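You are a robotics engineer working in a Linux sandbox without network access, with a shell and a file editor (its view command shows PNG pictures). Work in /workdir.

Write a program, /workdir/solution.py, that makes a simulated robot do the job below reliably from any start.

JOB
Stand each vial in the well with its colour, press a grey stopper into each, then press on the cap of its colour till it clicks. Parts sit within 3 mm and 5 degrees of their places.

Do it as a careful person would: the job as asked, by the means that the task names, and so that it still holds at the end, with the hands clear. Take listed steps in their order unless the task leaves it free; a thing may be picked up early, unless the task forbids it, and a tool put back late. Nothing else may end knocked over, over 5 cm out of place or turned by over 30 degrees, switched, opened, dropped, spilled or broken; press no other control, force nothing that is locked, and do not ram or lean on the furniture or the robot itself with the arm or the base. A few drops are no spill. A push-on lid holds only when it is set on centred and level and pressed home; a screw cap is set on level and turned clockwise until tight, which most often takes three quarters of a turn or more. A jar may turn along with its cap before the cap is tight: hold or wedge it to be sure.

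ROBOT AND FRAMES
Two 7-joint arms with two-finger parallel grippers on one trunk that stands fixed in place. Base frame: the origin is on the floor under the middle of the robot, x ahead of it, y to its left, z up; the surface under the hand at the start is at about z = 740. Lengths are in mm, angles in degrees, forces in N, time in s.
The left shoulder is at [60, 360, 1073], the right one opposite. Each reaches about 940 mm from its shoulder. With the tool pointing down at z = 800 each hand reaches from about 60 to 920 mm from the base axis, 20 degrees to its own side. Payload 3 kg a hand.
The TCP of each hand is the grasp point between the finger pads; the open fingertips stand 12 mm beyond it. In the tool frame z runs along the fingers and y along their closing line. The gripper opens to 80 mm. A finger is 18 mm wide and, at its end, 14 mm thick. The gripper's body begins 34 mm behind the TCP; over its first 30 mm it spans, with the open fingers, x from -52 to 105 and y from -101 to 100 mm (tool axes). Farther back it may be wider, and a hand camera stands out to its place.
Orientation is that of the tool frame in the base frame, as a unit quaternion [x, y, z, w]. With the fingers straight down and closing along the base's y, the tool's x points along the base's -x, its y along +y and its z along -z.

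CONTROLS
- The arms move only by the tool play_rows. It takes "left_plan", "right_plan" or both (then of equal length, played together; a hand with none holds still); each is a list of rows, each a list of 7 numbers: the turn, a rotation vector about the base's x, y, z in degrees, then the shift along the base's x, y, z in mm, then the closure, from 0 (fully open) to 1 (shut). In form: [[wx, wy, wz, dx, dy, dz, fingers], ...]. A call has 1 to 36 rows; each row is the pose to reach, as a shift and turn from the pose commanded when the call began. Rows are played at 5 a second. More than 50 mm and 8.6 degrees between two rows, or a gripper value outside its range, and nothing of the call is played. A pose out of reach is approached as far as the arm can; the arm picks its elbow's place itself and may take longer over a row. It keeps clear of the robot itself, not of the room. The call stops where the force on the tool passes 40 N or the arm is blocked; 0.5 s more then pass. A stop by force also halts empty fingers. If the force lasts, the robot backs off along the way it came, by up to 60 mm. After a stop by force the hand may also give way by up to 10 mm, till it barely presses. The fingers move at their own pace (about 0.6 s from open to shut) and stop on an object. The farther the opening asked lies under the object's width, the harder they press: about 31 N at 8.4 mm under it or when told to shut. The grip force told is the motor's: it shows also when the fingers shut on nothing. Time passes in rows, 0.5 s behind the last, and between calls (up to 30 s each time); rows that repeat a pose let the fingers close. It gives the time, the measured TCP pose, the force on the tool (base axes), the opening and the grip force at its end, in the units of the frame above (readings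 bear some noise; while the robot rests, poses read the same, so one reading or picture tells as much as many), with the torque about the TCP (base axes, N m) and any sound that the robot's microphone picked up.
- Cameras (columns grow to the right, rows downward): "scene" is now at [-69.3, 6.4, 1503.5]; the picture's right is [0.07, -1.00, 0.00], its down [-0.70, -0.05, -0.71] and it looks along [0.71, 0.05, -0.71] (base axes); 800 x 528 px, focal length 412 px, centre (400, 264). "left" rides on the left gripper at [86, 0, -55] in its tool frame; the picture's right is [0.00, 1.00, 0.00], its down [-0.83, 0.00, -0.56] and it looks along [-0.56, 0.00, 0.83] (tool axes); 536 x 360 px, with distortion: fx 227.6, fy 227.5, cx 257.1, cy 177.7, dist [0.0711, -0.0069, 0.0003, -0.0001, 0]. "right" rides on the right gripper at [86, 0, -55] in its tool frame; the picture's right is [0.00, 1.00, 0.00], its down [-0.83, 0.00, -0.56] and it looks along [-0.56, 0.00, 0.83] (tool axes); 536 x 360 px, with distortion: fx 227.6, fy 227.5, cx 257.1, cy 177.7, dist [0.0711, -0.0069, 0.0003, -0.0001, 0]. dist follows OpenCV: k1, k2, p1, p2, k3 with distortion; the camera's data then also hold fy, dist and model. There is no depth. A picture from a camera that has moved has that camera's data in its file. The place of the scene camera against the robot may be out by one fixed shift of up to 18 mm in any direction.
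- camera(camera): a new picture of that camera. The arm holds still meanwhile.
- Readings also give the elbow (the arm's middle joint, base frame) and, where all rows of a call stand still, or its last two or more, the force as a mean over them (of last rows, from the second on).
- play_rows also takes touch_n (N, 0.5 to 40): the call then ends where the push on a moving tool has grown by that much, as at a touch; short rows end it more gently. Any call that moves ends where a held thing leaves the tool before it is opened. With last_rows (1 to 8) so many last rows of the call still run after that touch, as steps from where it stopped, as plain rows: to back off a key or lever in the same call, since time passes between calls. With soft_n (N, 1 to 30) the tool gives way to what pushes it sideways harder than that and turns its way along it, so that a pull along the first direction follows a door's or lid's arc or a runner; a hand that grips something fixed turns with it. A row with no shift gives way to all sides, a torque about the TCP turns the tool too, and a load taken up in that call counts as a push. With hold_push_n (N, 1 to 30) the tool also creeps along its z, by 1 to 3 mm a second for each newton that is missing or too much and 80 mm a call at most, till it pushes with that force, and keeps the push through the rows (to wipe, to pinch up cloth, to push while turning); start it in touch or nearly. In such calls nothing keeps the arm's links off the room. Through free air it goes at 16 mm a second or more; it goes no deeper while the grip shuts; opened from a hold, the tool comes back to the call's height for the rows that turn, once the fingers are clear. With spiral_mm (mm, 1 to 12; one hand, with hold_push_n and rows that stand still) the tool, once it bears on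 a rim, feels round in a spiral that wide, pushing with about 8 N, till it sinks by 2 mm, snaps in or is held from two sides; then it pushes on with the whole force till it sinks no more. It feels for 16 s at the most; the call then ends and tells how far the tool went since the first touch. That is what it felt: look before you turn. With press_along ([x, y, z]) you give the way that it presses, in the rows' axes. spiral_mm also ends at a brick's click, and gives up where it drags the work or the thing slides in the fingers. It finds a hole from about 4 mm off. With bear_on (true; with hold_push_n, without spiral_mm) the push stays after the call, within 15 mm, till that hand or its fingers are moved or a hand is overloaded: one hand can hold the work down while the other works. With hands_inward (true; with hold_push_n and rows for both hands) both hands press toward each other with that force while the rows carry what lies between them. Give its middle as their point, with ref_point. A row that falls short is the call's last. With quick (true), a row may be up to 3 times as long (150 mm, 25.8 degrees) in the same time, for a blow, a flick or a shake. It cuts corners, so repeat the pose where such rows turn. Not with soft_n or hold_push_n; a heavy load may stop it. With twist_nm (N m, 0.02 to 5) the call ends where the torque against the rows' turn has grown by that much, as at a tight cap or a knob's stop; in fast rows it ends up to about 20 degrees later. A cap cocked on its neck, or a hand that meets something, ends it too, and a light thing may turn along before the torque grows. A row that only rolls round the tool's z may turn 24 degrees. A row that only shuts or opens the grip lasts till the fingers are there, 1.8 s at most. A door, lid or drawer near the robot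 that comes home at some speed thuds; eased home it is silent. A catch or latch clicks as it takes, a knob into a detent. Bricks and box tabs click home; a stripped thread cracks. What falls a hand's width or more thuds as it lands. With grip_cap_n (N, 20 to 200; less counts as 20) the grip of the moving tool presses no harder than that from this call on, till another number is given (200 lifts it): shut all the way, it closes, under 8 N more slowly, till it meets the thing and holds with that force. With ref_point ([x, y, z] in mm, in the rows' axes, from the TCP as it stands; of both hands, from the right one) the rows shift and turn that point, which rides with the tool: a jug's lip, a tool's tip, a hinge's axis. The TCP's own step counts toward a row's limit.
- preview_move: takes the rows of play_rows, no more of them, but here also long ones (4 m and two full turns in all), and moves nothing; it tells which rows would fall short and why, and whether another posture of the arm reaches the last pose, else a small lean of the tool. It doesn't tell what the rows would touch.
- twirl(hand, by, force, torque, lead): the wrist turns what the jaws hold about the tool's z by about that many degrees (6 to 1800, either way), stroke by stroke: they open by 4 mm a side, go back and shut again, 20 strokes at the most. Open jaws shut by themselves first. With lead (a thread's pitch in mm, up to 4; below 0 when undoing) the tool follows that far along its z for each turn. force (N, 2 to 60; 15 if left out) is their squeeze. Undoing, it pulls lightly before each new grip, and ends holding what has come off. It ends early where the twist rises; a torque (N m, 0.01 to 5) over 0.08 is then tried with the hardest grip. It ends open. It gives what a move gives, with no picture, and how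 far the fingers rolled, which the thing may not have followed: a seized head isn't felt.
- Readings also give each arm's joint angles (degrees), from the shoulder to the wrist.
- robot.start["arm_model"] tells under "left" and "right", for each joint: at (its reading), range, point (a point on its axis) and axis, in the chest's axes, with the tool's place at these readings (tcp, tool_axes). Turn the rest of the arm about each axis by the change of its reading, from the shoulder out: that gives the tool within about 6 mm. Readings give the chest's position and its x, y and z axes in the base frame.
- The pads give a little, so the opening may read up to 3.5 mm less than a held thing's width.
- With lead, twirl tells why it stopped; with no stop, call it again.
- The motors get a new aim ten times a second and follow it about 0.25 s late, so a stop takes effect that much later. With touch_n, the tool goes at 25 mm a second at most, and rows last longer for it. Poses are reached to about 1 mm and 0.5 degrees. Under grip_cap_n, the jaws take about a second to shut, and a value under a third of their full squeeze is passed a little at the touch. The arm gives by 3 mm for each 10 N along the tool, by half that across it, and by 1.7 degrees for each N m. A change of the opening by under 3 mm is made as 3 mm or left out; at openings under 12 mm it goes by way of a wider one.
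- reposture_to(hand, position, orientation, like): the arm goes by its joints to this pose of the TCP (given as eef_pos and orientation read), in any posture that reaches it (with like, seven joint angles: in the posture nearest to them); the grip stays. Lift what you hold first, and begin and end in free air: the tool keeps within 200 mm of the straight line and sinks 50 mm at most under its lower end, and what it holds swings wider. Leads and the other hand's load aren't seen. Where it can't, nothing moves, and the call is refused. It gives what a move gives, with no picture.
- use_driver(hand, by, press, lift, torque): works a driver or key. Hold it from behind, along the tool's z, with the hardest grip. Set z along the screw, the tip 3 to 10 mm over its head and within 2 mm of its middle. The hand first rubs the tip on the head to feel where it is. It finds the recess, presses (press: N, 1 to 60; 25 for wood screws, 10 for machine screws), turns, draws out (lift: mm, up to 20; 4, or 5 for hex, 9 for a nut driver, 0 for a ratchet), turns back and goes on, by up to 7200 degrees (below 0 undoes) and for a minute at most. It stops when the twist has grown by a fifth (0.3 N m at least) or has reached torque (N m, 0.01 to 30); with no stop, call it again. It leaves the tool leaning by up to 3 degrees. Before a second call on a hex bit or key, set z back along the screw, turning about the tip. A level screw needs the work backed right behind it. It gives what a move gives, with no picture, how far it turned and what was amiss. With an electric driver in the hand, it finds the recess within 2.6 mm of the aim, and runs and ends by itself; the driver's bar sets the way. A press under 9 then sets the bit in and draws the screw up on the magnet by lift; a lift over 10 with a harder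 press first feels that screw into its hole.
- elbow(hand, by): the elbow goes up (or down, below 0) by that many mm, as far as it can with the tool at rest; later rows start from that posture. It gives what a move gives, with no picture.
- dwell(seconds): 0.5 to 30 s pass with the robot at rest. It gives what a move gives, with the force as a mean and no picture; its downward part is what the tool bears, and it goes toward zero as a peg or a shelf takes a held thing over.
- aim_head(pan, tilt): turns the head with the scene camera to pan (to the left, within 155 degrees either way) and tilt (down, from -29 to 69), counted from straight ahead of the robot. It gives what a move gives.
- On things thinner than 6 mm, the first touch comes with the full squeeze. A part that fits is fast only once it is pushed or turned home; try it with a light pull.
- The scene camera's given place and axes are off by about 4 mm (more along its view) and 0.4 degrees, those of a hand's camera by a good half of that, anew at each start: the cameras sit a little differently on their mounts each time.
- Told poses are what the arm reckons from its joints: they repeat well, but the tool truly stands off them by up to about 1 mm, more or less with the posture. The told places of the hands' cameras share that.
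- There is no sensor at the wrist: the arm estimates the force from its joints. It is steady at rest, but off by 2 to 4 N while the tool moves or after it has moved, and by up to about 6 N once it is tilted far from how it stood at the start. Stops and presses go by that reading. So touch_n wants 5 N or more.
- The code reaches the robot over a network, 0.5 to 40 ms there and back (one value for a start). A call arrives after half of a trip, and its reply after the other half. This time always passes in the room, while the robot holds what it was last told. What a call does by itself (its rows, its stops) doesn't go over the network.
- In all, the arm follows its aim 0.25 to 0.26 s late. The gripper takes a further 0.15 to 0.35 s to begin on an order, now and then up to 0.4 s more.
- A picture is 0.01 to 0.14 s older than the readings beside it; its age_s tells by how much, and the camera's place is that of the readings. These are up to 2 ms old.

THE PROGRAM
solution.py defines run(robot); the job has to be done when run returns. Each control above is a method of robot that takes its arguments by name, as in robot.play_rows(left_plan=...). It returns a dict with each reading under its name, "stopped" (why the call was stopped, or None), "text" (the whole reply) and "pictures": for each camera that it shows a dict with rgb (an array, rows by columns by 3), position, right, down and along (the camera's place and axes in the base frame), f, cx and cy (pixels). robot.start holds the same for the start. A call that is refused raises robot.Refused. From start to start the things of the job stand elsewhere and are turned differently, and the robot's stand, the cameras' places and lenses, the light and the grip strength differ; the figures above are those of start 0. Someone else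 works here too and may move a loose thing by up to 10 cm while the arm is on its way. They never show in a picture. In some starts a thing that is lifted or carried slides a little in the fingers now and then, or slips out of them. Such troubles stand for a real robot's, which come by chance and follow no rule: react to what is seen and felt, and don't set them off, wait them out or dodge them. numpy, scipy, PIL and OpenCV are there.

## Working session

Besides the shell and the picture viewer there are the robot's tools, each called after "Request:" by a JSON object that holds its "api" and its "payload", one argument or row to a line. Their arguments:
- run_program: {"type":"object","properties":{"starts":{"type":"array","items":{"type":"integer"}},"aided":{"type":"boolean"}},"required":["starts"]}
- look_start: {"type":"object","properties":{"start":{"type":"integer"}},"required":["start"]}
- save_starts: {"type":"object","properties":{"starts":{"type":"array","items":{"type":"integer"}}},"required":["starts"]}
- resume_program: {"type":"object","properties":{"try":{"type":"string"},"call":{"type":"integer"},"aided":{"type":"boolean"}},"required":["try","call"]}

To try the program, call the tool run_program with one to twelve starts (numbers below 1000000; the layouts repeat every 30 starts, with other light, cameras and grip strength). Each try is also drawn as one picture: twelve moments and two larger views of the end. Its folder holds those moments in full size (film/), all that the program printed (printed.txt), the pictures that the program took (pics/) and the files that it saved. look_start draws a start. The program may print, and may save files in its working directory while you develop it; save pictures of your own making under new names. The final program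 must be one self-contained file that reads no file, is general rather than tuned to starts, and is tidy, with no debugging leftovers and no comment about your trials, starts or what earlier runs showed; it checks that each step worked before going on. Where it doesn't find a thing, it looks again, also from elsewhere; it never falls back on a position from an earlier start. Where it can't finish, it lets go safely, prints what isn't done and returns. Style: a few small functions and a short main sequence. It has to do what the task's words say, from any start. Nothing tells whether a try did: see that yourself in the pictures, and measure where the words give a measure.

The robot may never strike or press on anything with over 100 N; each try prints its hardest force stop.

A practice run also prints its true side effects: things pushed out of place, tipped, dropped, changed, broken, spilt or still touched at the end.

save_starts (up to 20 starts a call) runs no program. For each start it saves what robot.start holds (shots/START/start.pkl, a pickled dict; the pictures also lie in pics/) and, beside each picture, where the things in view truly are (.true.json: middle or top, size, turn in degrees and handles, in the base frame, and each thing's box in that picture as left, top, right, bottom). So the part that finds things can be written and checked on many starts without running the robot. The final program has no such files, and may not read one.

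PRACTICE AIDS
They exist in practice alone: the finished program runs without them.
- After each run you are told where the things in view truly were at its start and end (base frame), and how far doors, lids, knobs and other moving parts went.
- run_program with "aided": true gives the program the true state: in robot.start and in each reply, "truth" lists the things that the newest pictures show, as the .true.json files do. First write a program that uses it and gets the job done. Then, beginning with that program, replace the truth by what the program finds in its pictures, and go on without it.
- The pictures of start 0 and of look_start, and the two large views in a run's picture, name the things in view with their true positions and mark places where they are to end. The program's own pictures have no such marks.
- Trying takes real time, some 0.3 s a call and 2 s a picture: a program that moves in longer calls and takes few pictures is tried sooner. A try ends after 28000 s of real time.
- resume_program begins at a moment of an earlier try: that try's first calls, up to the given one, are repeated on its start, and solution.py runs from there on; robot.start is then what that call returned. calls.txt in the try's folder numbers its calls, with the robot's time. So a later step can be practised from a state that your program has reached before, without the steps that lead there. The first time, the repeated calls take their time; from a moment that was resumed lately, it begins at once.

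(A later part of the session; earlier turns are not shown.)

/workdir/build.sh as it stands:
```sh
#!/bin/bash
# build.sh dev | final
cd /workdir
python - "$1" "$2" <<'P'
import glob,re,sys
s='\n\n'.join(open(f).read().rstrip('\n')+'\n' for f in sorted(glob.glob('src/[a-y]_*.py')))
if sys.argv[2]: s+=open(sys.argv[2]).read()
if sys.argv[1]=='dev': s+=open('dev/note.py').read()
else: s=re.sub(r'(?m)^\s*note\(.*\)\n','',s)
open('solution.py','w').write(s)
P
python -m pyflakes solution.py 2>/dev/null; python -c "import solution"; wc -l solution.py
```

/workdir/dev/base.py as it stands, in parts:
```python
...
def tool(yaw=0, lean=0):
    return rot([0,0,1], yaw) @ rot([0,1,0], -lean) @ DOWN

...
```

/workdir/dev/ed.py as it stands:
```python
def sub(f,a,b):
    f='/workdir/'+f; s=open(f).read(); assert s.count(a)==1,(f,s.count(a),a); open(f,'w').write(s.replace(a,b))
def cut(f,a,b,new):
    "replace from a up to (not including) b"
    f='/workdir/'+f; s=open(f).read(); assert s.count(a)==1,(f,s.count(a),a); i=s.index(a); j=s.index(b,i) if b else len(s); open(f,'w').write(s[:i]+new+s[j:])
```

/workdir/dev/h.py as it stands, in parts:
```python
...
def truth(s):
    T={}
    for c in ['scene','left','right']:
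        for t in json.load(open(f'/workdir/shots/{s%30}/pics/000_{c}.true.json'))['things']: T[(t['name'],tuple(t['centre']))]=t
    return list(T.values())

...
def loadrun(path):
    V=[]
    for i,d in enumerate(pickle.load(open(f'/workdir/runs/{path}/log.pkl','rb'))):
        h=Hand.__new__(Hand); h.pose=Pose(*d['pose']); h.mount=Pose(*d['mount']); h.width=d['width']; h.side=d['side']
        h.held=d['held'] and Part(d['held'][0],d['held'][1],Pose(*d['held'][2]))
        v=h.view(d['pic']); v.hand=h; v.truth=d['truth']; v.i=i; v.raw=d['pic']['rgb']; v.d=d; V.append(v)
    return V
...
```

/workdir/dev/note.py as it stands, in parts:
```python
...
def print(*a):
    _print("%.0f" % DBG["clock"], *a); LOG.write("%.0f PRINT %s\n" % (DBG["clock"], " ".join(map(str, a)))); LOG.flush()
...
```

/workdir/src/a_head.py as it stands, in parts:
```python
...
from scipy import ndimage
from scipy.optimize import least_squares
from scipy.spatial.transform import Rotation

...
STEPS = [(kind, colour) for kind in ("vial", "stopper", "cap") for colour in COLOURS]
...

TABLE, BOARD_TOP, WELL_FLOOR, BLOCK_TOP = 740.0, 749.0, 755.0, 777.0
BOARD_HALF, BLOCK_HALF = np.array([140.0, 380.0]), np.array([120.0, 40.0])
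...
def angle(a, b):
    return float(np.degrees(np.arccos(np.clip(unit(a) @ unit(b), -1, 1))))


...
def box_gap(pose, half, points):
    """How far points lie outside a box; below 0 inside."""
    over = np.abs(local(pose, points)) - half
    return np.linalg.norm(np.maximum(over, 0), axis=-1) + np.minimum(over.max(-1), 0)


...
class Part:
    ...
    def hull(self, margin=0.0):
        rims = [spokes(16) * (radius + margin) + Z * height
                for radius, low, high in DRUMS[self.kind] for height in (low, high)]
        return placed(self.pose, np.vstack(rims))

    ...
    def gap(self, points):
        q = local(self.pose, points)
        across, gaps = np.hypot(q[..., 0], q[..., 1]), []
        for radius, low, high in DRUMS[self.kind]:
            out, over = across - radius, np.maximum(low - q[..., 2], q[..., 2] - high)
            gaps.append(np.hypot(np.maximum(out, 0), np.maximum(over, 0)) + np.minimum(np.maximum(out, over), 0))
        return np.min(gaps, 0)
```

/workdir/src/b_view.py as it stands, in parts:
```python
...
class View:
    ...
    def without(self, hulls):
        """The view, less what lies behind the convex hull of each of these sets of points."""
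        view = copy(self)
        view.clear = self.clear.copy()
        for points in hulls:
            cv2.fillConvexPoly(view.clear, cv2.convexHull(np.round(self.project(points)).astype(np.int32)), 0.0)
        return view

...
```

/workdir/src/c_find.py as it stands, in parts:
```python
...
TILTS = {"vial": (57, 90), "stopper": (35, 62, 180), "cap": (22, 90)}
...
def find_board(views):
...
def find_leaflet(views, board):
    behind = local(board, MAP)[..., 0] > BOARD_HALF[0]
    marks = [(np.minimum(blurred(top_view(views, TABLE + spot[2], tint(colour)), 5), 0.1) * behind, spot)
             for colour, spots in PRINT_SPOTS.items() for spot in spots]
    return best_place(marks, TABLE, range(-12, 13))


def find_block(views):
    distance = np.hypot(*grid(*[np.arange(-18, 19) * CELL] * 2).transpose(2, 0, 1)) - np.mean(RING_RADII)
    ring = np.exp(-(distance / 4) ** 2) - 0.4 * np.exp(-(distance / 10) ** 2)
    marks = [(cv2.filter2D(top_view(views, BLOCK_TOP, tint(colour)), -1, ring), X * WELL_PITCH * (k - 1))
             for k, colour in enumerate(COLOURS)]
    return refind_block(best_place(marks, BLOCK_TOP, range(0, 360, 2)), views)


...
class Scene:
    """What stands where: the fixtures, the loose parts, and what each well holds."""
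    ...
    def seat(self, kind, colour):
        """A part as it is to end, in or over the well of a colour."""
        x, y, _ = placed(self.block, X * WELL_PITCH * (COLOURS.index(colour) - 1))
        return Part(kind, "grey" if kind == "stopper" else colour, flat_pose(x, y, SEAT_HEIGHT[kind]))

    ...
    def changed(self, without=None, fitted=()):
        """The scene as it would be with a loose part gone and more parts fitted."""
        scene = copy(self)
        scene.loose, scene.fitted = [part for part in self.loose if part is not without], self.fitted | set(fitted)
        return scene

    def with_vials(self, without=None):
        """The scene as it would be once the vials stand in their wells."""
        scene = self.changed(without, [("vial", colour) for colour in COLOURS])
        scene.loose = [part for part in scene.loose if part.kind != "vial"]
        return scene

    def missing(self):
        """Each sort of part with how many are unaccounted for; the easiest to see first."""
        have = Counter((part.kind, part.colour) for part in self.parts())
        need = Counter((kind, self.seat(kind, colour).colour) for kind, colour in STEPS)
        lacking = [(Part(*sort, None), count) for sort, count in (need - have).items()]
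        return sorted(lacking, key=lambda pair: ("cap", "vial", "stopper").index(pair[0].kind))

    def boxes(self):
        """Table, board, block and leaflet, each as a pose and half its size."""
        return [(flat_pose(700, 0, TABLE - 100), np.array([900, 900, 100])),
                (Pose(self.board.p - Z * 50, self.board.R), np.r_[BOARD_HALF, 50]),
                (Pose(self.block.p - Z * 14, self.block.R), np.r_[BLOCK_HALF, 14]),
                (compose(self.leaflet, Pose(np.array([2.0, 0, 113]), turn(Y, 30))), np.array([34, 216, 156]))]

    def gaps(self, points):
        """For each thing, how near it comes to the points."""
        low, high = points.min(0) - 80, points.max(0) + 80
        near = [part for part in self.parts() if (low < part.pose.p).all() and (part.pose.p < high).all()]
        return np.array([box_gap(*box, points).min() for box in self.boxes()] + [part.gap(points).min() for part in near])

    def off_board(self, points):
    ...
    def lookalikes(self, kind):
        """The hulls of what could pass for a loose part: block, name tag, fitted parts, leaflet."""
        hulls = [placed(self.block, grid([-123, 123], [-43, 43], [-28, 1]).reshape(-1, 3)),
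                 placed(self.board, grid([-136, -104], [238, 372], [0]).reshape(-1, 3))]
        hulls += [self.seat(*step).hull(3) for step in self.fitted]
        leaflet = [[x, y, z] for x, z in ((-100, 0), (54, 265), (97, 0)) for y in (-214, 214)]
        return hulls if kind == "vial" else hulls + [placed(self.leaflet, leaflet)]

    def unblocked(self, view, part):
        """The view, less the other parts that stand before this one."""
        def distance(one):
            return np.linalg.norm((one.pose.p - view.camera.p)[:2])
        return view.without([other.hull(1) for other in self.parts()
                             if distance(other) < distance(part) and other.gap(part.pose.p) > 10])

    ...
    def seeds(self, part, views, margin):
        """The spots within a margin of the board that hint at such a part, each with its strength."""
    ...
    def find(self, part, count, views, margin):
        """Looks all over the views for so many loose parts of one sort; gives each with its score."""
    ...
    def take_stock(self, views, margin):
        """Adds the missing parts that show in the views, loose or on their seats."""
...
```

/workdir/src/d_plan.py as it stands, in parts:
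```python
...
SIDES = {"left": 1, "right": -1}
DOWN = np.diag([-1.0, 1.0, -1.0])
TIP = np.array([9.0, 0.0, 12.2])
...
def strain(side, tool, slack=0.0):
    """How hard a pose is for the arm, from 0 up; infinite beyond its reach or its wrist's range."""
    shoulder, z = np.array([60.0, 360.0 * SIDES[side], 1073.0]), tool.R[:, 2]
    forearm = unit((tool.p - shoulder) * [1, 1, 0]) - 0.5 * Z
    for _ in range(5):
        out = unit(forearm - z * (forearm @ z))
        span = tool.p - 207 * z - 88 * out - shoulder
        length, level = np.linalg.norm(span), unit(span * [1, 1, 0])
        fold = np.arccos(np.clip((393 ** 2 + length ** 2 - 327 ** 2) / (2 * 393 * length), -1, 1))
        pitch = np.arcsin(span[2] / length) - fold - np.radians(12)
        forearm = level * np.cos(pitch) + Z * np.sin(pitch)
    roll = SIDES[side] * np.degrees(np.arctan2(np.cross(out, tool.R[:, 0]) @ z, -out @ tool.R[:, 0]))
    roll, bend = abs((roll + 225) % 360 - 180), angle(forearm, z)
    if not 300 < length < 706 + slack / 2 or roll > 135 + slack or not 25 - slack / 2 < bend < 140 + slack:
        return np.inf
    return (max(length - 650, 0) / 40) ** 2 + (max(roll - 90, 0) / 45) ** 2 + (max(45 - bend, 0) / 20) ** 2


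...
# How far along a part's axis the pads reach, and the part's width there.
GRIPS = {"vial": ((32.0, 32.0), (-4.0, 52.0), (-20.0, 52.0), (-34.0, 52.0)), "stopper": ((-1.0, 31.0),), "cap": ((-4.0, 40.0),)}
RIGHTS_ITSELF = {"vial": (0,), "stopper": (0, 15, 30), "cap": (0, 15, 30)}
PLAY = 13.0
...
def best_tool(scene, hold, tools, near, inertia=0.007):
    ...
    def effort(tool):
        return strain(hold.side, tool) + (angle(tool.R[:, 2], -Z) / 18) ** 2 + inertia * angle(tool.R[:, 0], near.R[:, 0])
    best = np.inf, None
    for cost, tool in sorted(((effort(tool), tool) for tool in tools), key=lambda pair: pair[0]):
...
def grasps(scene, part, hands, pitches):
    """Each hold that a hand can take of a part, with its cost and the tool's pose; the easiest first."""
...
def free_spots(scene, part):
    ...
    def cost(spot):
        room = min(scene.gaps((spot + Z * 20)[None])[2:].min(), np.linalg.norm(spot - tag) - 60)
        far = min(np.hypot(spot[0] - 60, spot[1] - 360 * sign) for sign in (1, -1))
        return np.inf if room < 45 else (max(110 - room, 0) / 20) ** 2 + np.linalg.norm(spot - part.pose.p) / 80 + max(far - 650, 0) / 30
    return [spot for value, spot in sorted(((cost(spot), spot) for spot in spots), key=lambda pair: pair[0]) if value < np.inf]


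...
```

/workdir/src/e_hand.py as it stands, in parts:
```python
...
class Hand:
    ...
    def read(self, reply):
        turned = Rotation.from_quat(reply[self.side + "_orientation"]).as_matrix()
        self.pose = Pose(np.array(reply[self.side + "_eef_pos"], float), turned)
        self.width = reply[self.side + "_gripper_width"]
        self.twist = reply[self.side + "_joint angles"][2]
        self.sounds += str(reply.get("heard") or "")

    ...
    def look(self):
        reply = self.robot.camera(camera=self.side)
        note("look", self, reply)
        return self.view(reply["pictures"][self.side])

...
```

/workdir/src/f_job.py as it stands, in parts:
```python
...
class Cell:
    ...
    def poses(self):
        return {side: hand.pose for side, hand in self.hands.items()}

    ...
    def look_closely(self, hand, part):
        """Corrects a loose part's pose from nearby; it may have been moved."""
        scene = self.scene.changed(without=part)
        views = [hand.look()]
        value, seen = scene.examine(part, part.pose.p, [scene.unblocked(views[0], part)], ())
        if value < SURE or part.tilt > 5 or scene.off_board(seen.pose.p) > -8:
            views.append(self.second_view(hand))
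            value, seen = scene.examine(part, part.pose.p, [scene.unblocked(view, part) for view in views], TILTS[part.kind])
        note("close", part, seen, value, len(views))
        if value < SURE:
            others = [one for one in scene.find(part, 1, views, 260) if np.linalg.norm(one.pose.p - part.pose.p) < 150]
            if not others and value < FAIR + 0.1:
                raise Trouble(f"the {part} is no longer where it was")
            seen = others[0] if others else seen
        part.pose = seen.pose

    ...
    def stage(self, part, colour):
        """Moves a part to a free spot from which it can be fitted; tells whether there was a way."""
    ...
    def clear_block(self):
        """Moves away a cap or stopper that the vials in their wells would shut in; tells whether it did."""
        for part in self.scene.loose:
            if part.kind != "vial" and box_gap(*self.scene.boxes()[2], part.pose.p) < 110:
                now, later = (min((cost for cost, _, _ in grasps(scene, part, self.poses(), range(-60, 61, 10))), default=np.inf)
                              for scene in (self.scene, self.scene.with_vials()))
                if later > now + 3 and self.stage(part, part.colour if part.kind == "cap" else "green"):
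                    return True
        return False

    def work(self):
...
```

```bash
cd /workdir && python - <<'E'
exec(open('dev/ed.py').read())
sub('src/a_head.py','from scipy.optimize import least_squares\n','')
sub('src/a_head.py','TABLE, BOARD_TOP, WELL_FLOOR, BLOCK_TOP = 740.0, 749.0, 755.0, 777.0','TABLE, BOARD_TOP, BLOCK_TOP = 740.0, 749.0, 777.0')
sub('src/c_find.py','''        return np.array([box_gap(*box, points).min() for box in self.boxes()] + [part.gap(points).min() for part in near])
''','''        return np.min([box_gap(*box, points) for box in self.boxes()] + [part.gap(points) for part in near], 1)
''')
sub('src/d_plan.py','''GRIPS = {"vial": ((32.0, 32.0), (-4.0, 52.0), (-20.0, 52.0), (-34.0, 52.0)), "stopper": ((-1.0, 31.0),), "cap": ((-4.0, 40.0),)}
''','''GRIPS = {"vial": ((32, 32), (-4, 52), (-20, 52), (-34, 52)), "stopper": ((-1, 31),), "cap": ((-4, 40),)}
''')
sub('src/d_plan.py','''        return strain(hold.side, tool) + (angle(tool.R[:, 2], -Z) / 18) ** 2 + inertia * angle(tool.R[:, 0], near.R[:, 0])
''','''        lean, turned = angle(tool.R[:, 2], -Z), angle(tool.R[:, 0], near.R[:, 0])
        return strain(hold.side, tool) + (lean / 18) ** 2 + inertia * turned
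''')
sub('src/d_plan.py','''        far = min(np.hypot(spot[0] - 60, spot[1] - 360 * sign) for sign in (1, -1))
        return np.inf if room < 45 else (max(110 - room, 0) / 20) ** 2 + np.linalg.norm(spot - part.pose.p) / 80 + max(far - 650, 0) / 30
    return [spot for value, spot in sorted(((cost(spot), spot) for spot in spots), key=lambda pair: pair[0]) if value < np.inf]
''','''        reach = min(np.linalg.norm((spot - shoulder)[:2]) for shoulder in SHOULDERS.values())
        way = np.linalg.norm(spot - part.pose.p)
        return np.inf if room < 45 else (max(110 - room, 0) / 20) ** 2 + way / 80 + max(reach - 650, 0) / 30
    return sorted((spot for spot in spots if cost(spot) < np.inf), key=cost)
''')
sub('src/d_plan.py','''DOWN = np.diag''','''SHOULDERS = {side: np.array([60.0, 360.0 * sign, 1073.0]) for side, sign in SIDES.items()}
DOWN = np.diag''')
sub('src/d_plan.py','shoulder, z = np.array([60.0, 360.0 * SIDES[side], 1073.0]), tool.R[:, 2]','shoulder, z = SHOULDERS[side], tool.R[:, 2]')
sub('src/f_job.py','''            value, seen = scene.examine(part, part.pose.p, [scene.unblocked(view, part) for view in views], TILTS[part.kind])
''','''            value, seen = examine(TILTS[part.kind])
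''')
sub('src/f_job.py','''        scene = self.scene.changed(without=part)
        views = [hand.look()]
        value, seen = scene.examine(part, part.pose.p, [scene.unblocked(views[0], part)], ())
''','''        scene, views = self.scene.changed(without=part), [hand.look()]

        def examine(tilts):
            return scene.examine(part, part.pose.p, [scene.unblocked(view, part) for view in views], tilts)
        value, seen = examine(())
''')
sub('src/f_job.py','''        for part in self.scene.loose:
            if part.kind != "vial" and box_gap(*self.scene.boxes()[2], part.pose.p) < 110:
                now, later = (min((cost for cost, _, _ in grasps(scene, part, self.poses(), range(-60, 61, 10))), default=np.inf)
                              for scene in (self.scene, self.scene.with_vials()))
                if later > now + 3 and self.stage(part, part.colour if part.kind == "cap" else "green"):
                    return True
        return False
''','''        def cost(scene, part):
            options = grasps(scene, part, self.poses(), range(-60, 61, 10))
            return options[0][0] if options else np.inf
        near = [part for part in self.scene.loose
                if part.kind != "vial" and box_gap(*self.scene.boxes()[2], part.pose.p) < 110]
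        return any(self.stage(part, part.colour if part.kind == "cap" else "green")
                   for part in near if cost(self.scene.with_vials(), part) > cost(self.scene, part) + 3)
''')
E
./build.sh final; cat > t34.py <<'E'
exec(open('dev/h.py').read())
def note(w,*a):
    if w=='stock': print('    ',*a)
for run in sys.argv[1:]:
    V=loadrun(run); seen=set(); board=None
    for i in range(len(V)-5):
        if all(abs(V[i+k].hand.pose.p[2]-z)<4 for k,z in zip(range(6),(960,960,1020,1020,1010,1010))):
            W=V[i:i+6]; block=find_block(W); board=board or find_board(W)
            T={(t['name'],tuple(t['centre'])):t for v in W for t in v.truth}.values()
            S=Scene(board,find_leaflet(W,board),block); true=set()
            for k,c in STEPS:
                s=S.seat(k,c); nm={"vial": c + " label vial", "cap": c + " vial cap", "stopper": "vial stopper"}[k]
                if any(t['name']==nm and np.linalg.norm(np.array(t['centre'])-s.pose.p)<6 for t in T): true.add((k,c))
            key=tuple(sorted(true))
            if key in seen or not true: continue
            seen.add(key)
            # all but the topmost part of each well counts as done
            S.fitted={(k,c) for k,c in true if (k=='vial' and ('stopper',c) in true) or (k=='stopper' and ('cap',c) in true)} | ({s for s in true if s[0]=='vial'} if any(k!='vial' for k,c in true) else set())
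            S.take_stock(W,130)
            print(run,i,'OK' if S.fitted==true else ('WRONG',S.fitted^true),'missing',[(str(p),n) for p,n in S.missing()],'errs',[round(np.linalg.norm(p.pose.p-min((np.array(t['centre']) for t in T),key=lambda c:np.linalg.norm(c-p.pose.p)))) for p in S.loose],flush=True)
E
python t34.py 013_start6 013_start14 017_start45 017_start75 017_start67 013_start3 2>&1 | grep -vE "^     .* cap \[0\.[7-9]" | cut -c1-200
```

```text
1298 solution.py
     grey stopper [0.94, 0.89] {('stopper', 'red'): 0.11, ('stopper', 'green'): -0.12, ('stopper', 'blue'): 0.36}
013_start6 22 OK missing [] errs [1, 1, 1, 1, 1]
     red vial [0.71] {('vial', 'red'): 0.12}
     green vial [] {('vial', 'green'): 0.54}
     blue vial [] {('vial', 'blue'): 0.67}
     grey stopper [0.91, 0.8, 0.34] {('stopper', 'red'): -0.32, ('stopper', 'green'): -0.06, ('stopper', 'blue'): 0.03}
013_start14 35 OK missing [] errs [2, 1, 1, 1, 2, 1, 1]
     red vial [] {('vial', 'red'): 0.63}
     green vial [] {('vial', 'green'): 0.47}
     blue vial [] {('vial', 'blue'): 0.67}
     grey stopper [0.84, 0.82, 0.3] {('stopper', 'red'): 0.09, ('stopper', 'green'): 0.01, ('stopper', 'blue'): 0.02}
013_start14 45 OK missing [] errs [2, 1, 1, 1, 1, 1]
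     grey stopper [0.8] {('stopper', 'red'): 0.09, ('stopper', 'green'): -0.01, ('stopper', 'blue'): 0.39}
013_start14 53 OK missing [('grey stopper', 1)] errs [1, 1, 1, 1]
     grey stopper [0.34] {('stopper', 'red'): 0.12, ('stopper', 'green'): 0.44, ('stopper', 'blue'): 0.39}
013_start14 67 OK missing [] errs [2, 1, 1, 1]
     red vial [] {('vial', 'red'): 0.58}
     green vial [] {('vial', 'green'): 0.44}
     blue vial [] {('vial', 'blue'): 0.64}
     grey stopper [0.93, 0.92] {('stopper', 'red'): 0.28, ('stopper', 'green'): 0.01, ('stopper', 'blue'): -0.07}
017_start45 25 OK missing [('grey stopper', 1)] errs [2, 1, 2, 1, 2]
     red vial [0.71] {('vial', 'red'): 0.11}
     green vial [0.69] {('vial', 'green'): 0.07}
     blue vial [] {('vial', 'blue'): 0.67}
     grey stopper [0.94, 0.94, 0.91] {('stopper', 'red'): -0.19, ('stopper', 'green'): -0.18, ('stopper', 'blue'): 0.01}
017_start75 7 OK missing [] errs [2, 2, 1, 1, 2, 2, 2, 1]
     red vial [] {('vial', 'red'): 0.64}
     green vial [] {('vial', 'green'): 0.47}
     blue vial [] {('vial', 'blue'): 0.65}
     grey stopper [0.94, 0.92] {('stopper', 'red'): 0.26, ('stopper', 'green'): 0.03, ('stopper', 'blue'): 0.01}
017_start75 29 OK missing [('grey stopper', 1)] errs [1, 2, 1, 2, 1]
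     grey stopper [] {('stopper', 'red'): 0.51, ('stopper', 'green'): 0.44, ('stopper', 'blue'): -0.06}
017_start75 52 OK missing [('grey stopper', 1)] errs [1, 2, 1]
     red vial [0.64] {('vial', 'red'): 0.11}
     green vial [] {('vial', 'green'): 0.55}
     blue vial [] {('vial', 'blue'): 0.56}
     grey stopper [0.93, 0.89, 0.84] {('stopper', 'red'): -0.28, ('stopper', 'green'): 0.05, ('stopper', 'blue'): -0.07}
017_start67 13 OK missing [] errs [1, 1, 1, 2, 1, 1, 1]
     red vial [] {('vial', 'red'): 0.58}
     green vial [] {('vial', 'green'): 0.5}
     blue vial [] {('vial', 'blue'): 0.57}
     grey stopper [0.93, 0.89, 0.88] {('stopper', 'red'): -0.02, ('stopper', 'green'): -0.03, ('stopper', 'blue'): -0.05}
017_start67 27 OK missing [] errs [1, 1, 1, 1, 1, 1]
     grey stopper [] {('stopper', 'red'): 0.44, ('stopper', 'green'): 0.38, ('stopper', 'blue'): 0.33}
017_start67 47 OK missing [] errs [1, 1, 1]
     blue cap [] {('cap', 'blue'): 0.94}
     grey stopper [] {('stopper', 'red'): 0.4, ('stopper', 'green'): 0.38}
017_start67 56 OK missing [] errs [1, 1]
     green cap [] {('cap', 'green'): 0.85}
     blue cap [] {('cap', 'blue'): 0.94}
     grey stopper [] {('stopper', 'red'): 0.39}
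013_start3 32 OK missing [] errs [2]
     red cap [] {('cap', 'red'): 0.92}
     green cap [] {('cap', 'green'): 0.85}
     blue cap [] {('cap', 'blue'): 0.93}
013_start3 49 OK missing [] errs []
```

```bash
cd /workdir && for f in runs/01[456]*/notes.txt; do grep -E " found " $f | awk -v r=$(echo $f | cut -d/ -f2) '{print $NF, r, $0}'; done | sort -n | head -24 | cut -c1-140; echo; for f in runs/01[456]*/notes.txt; do n=$(awk '$1==0||$2=="look"' $f | awk '$2=="look"{c++} $2=="found"{last=c} END{print last}'); [ "$n" != 6 ] && echo "$f first survey views $n"; done; echo; for f in runs/01[456]*/notes.txt; do grep -E " close " $f | awk -v r=$(echo $f | cut -d/ -f2) '{print $(NF-2), r, $0}'; done | sort -n | head -12 | cut -c1-170
```

```text
0.34 016_start27 0 found grey stopper [ 568.7 -345.9  753.8] t57>-84 err [-1.3  1.1  1.8] t64 0.34
0.35 014_start4 0 found green vial [884.2 291.3 761.9] t93>2 err [ 1.2  0.3 -2.1] t92 0.35
0.40 014_start14 0 found grey stopper [ 805.7 -367.8  753.5] t62>-89 err [ -31.3 -131.8   -1.5] t0 0.40
0.40 014_start19 0 found grey stopper [ 821.5 -218.7  753.7] t31>5 err [-1.5  1.3  2.7] t39 0.40
0.41 014_start19 303 found grey stopper [ 822.4 -217.7  753. ] t32>6 err [-0.6  2.3  2. ] t38 0.41
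0.42 014_start19 224 found grey stopper [ 822.9 -218.2  752.9] t33>8 err [-0.1  1.8  1.9] t38 0.42
0.44 016_start28 0 found grey stopper [ 822.6 -295.8  749.2] t56>-0 err [ 0.6  1.2 -1.8] t54 0.44
0.47 015_start17 0 found green vial [772.8 336.7 796. ] t0>0 err [ 1.8 -0.3  0. ] t0 0.47
0.49 015_start16 43 found grey stopper [ 869.7 -332.9  752.6] t54>5 err [ 0.7 -0.9  0.6] t62 0.49
0.51 016_start28 169 found grey stopper [ 821.1 -295.9  753.1] t54>-0 err [-0.9  1.1  2.1] t54 0.51
0.53 015_start12 0 found grey stopper [ 772.1 -362.5  751.2] t35>-89 err [ 0.1 -0.5  0.2] t39 0.53
0.53 015_start16 0 found grey stopper [ 871.5 -333.5  750.8] t52>0 err [ 2.5 -1.5 -1.2] t62 0.53
0.54 014_start19 0 found blue vial [894.  349.9 761.7] t92>3 err [ 1.   1.9 -2.3] t92 0.54
0.54 015_start12 34 found grey stopper [ 772.  -362.9  751. ] t36>-89 err [-0.  -0.9  0. ] t39 0.54
0.54 016_start25 0 found grey stopper [ 582.5 -394.5  752.2] t62>-90 err [ 0.5 -0.5  0.2] t62 0.54
0.54 016_start25 94 found grey stopper [ 582.2 -395.2  750.4] t63>-91 err [ 0.2 -1.2 -1.6] t62 0.54
0.54 016_start26 0 found green vial [646.8 143.1 796. ] t0>0 err [-0.2  0.1  0. ] t0 0.54
0.55 014_start23 0 found red vial [849.4 253.6 796. ] t0>0 err [-0.6  0.6  0. ] t0 0.55
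0.55 015_start12 34 found red vial [835.9 231.8 796. ] t0>0 err [ 0.9 -1.2  0. ] t0 0.55
0.56 014_start10 0 found green vial [626.3 347.6 796. ] t0>0 err [-0.7  0.6  0. ] t0 0.56
0.56 016_start7 0 found red vial [815.8 229.1 796. ] t0>0 err [-1.2  1.1  0. ] t0 0.56
0.57 014_start4 0 found red vial [791.7  74.2 796. ] t0>0 err [0.7 0.2 0. ] t0 0.57
0.57 015_start12 0 found red vial [835.7 232.  796. ] t0>0 err [ 0.7 -1.   0. ] t0 0.57
0.57 015_start18 0 found green vial [601.6 337.2 796. ] t0>0 err [0.6 0.2 0. ] t0 0.57

runs/014_start14/notes.txt first survey views 12

the 014_start23 334 PRINT Looking again: the fingers did not close on the blue cap.
the 015_start12 28 PRINT Looking again: the fingers did not close on the green vial.
the 015_start22 235 PRINT Looking again: the fingers did not close on the red cap.
the 016_start29 184 PRINT Looking again: the fingers did not close on the grey stopper.
the 016_start3 164 PRINT Looking again: the fingers did not close on the grey stopper.
the 016_start5 194 PRINT Looking again: the fingers did not close on the grey stopper.
0.20 015_start20 26 close red vial [627.8 195.3 790.3] t56>140 err [13.8 -9.7 -5.7] t0 moved [ 1.6 41.7 -5.7] 0.20 views 2
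0.51 016_start28 169 close grey stopper [ 821.1 -295.8  753.2] t54>-0 err [-0.9  1.2  2.2] t54 moved [-1.4  0.   4. ] 0.51 views 2
0.57 014_start10 82 close green vial [627.4 346.6 796. ] t0>0 err [ 0.4 -0.4  0. ] t0 moved [ 1.1 -1.   0. ] 0.57 views 2
0.57 016_start24 52 close green vial [642.5 353.1 796. ] t0>0 err [-1.5  5.1  0. ] t0 moved [ 23.6 -48.4   0. ] 0.57 views 1
0.60 014_start19 359 close grey stopper [ 824.5 -219.1  750.5] t38>-1 err [ 1.5  0.9 -0.5] t38 moved [ 2.1 -1.4 -2.5] 0.60 views 2
0.60 014_start4 74 close green vial [882.5 290.9 762.7] t93>4 err [-0.5 -0.1 -1.3] t92 moved [-1.8 -0.4  0.8] 0.60 views 2
```

```bash
cd /workdir && cat > t35.py <<'E'
exec(open('dev/h.py').read())
for run in sys.argv[1:]:
    V=loadrun(run); W=V[:6]; block=find_block(W); board=find_board(W)
    T=list({(t['name'],tuple(t['centre'])):t for v in W for t in v.truth}.values())+truth(int(run.split('start')[1]))
    S=Scene(board,find_leaflet(W,board),block); out=[]
    for part,count in S.missing():
        nm={"vial": part.colour + " label vial", "cap": part.colour + " vial cap", "stopper": "vial stopper"}[part.kind]
        if part.kind=='stopper' or (part.kind=='vial' and part.colour=='green'):
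            views=[v.without(S.lookalikes(part.kind)+[o.hull(2) for o in S.loose]) for v in W]; L=[]
            for seed,st in S.seeds(part,views,130)[:2*count+4]:
                val,one=S.examine(part,seed,views,TILTS[part.kind])
                d=min(np.linalg.norm(one.pose.p-t['centre']) for t in T if t['name']==nm)
                L.append('%s%.2f/%.2f'%('+' if d<10 else '-',val,st))
            out.append(part.kind[0]+': '+' '.join(L))
        if part.kind!='stopper': S.loose+=list(S.find(part,count,W,130))
    print(run[4:],' | '.join(out),flush=True)
E
(python t35.py 014_start14 013_start14 016_start27 014_start19 016_start28 015_start16 015_start12 > v/o1.txt &  python t35.py 016_start25 014_start4 013_start4 014_start2 014_start21 014_start23 013_start19 > v/o2.txt; wait); cat v/o1.txt v/o2.txt
```

```text
start14 v: +0.66/1.00 -0.20/1.00 | s: +0.90/1.00 +0.81/1.00 +0.41/0.85 -0.35/0.58 -0.19/0.58 -0.26/0.57 -0.42/0.53
start14 v: +0.66/1.00 -0.20/1.00 | s: +0.89/1.00 +0.81/1.00 +0.38/0.81 -0.35/0.60 -0.27/0.60 -0.20/0.59
start27 v: +0.69/1.00 -0.24/0.91 | s: +0.95/1.00 +0.92/1.00 +0.44/0.88 -0.47/0.54
start19 v: +0.60/1.00 -0.18/0.56 | s: +0.94/1.00 +0.65/1.00 +0.40/1.00 -0.36/0.58 -0.34/0.53 -0.38/0.52
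start28 v: +0.64/1.00 -0.23/1.00 | s: +0.94/1.00 +0.93/1.00 +0.44/1.00 -0.42/0.53
start16 v: +0.62/1.00 -0.16/1.00 | s: +0.92/1.00 +0.93/1.00 +0.53/1.00 -0.32/0.56 -0.23/0.54 -0.29/0.52 -0.19/0.52 -0.33/0.51 -0.31/0.51 -0.23/0.51
start12 v: +0.65/1.00 -0.24/1.00 | s: +0.92/1.00 +0.84/1.00 +0.53/1.00
start25 v: +0.64/1.00 | s: +0.94/1.00 +0.91/1.00 +0.54/1.00
start4 v: +0.35/1.00 -0.17/1.00 | s: +0.93/1.00 +0.81/1.00 +0.73/1.00 -0.38/0.63 -0.55/0.58
start4 v: +0.36/1.00 -0.19/1.00 | s: +0.93/1.00 +0.81/1.00 +0.74/1.00 -0.36/0.61 -0.37/0.61 -0.56/0.50
start2 v: +0.64/1.00 -0.19/1.00 | s: +0.82/1.00 +0.74/1.00 +0.65/1.00 -0.28/0.60 -0.26/0.57 -0.26/0.53
start21 v: +0.65/1.00 -0.15/1.00 -0.12/0.74 | s: +0.84/1.00 +0.81/1.00 +0.73/1.00 -0.37/0.80 -0.34/0.76 -0.34/0.75
start23 v: +0.70/1.00 | s: +0.89/1.00 +0.63/1.00 +0.61/1.00 -0.31/0.66 -0.34/0.64 -0.29/0.57 -0.22/0.54 -0.33/0.53 -0.26/0.51
start19 v: +0.57/1.00 -0.19/0.56 | s: +0.94/1.00 +0.65/1.00 +0.43/1.00 -0.37/0.56 -0.34/0.55 -0.38/0.55 -0.28/0.54
```

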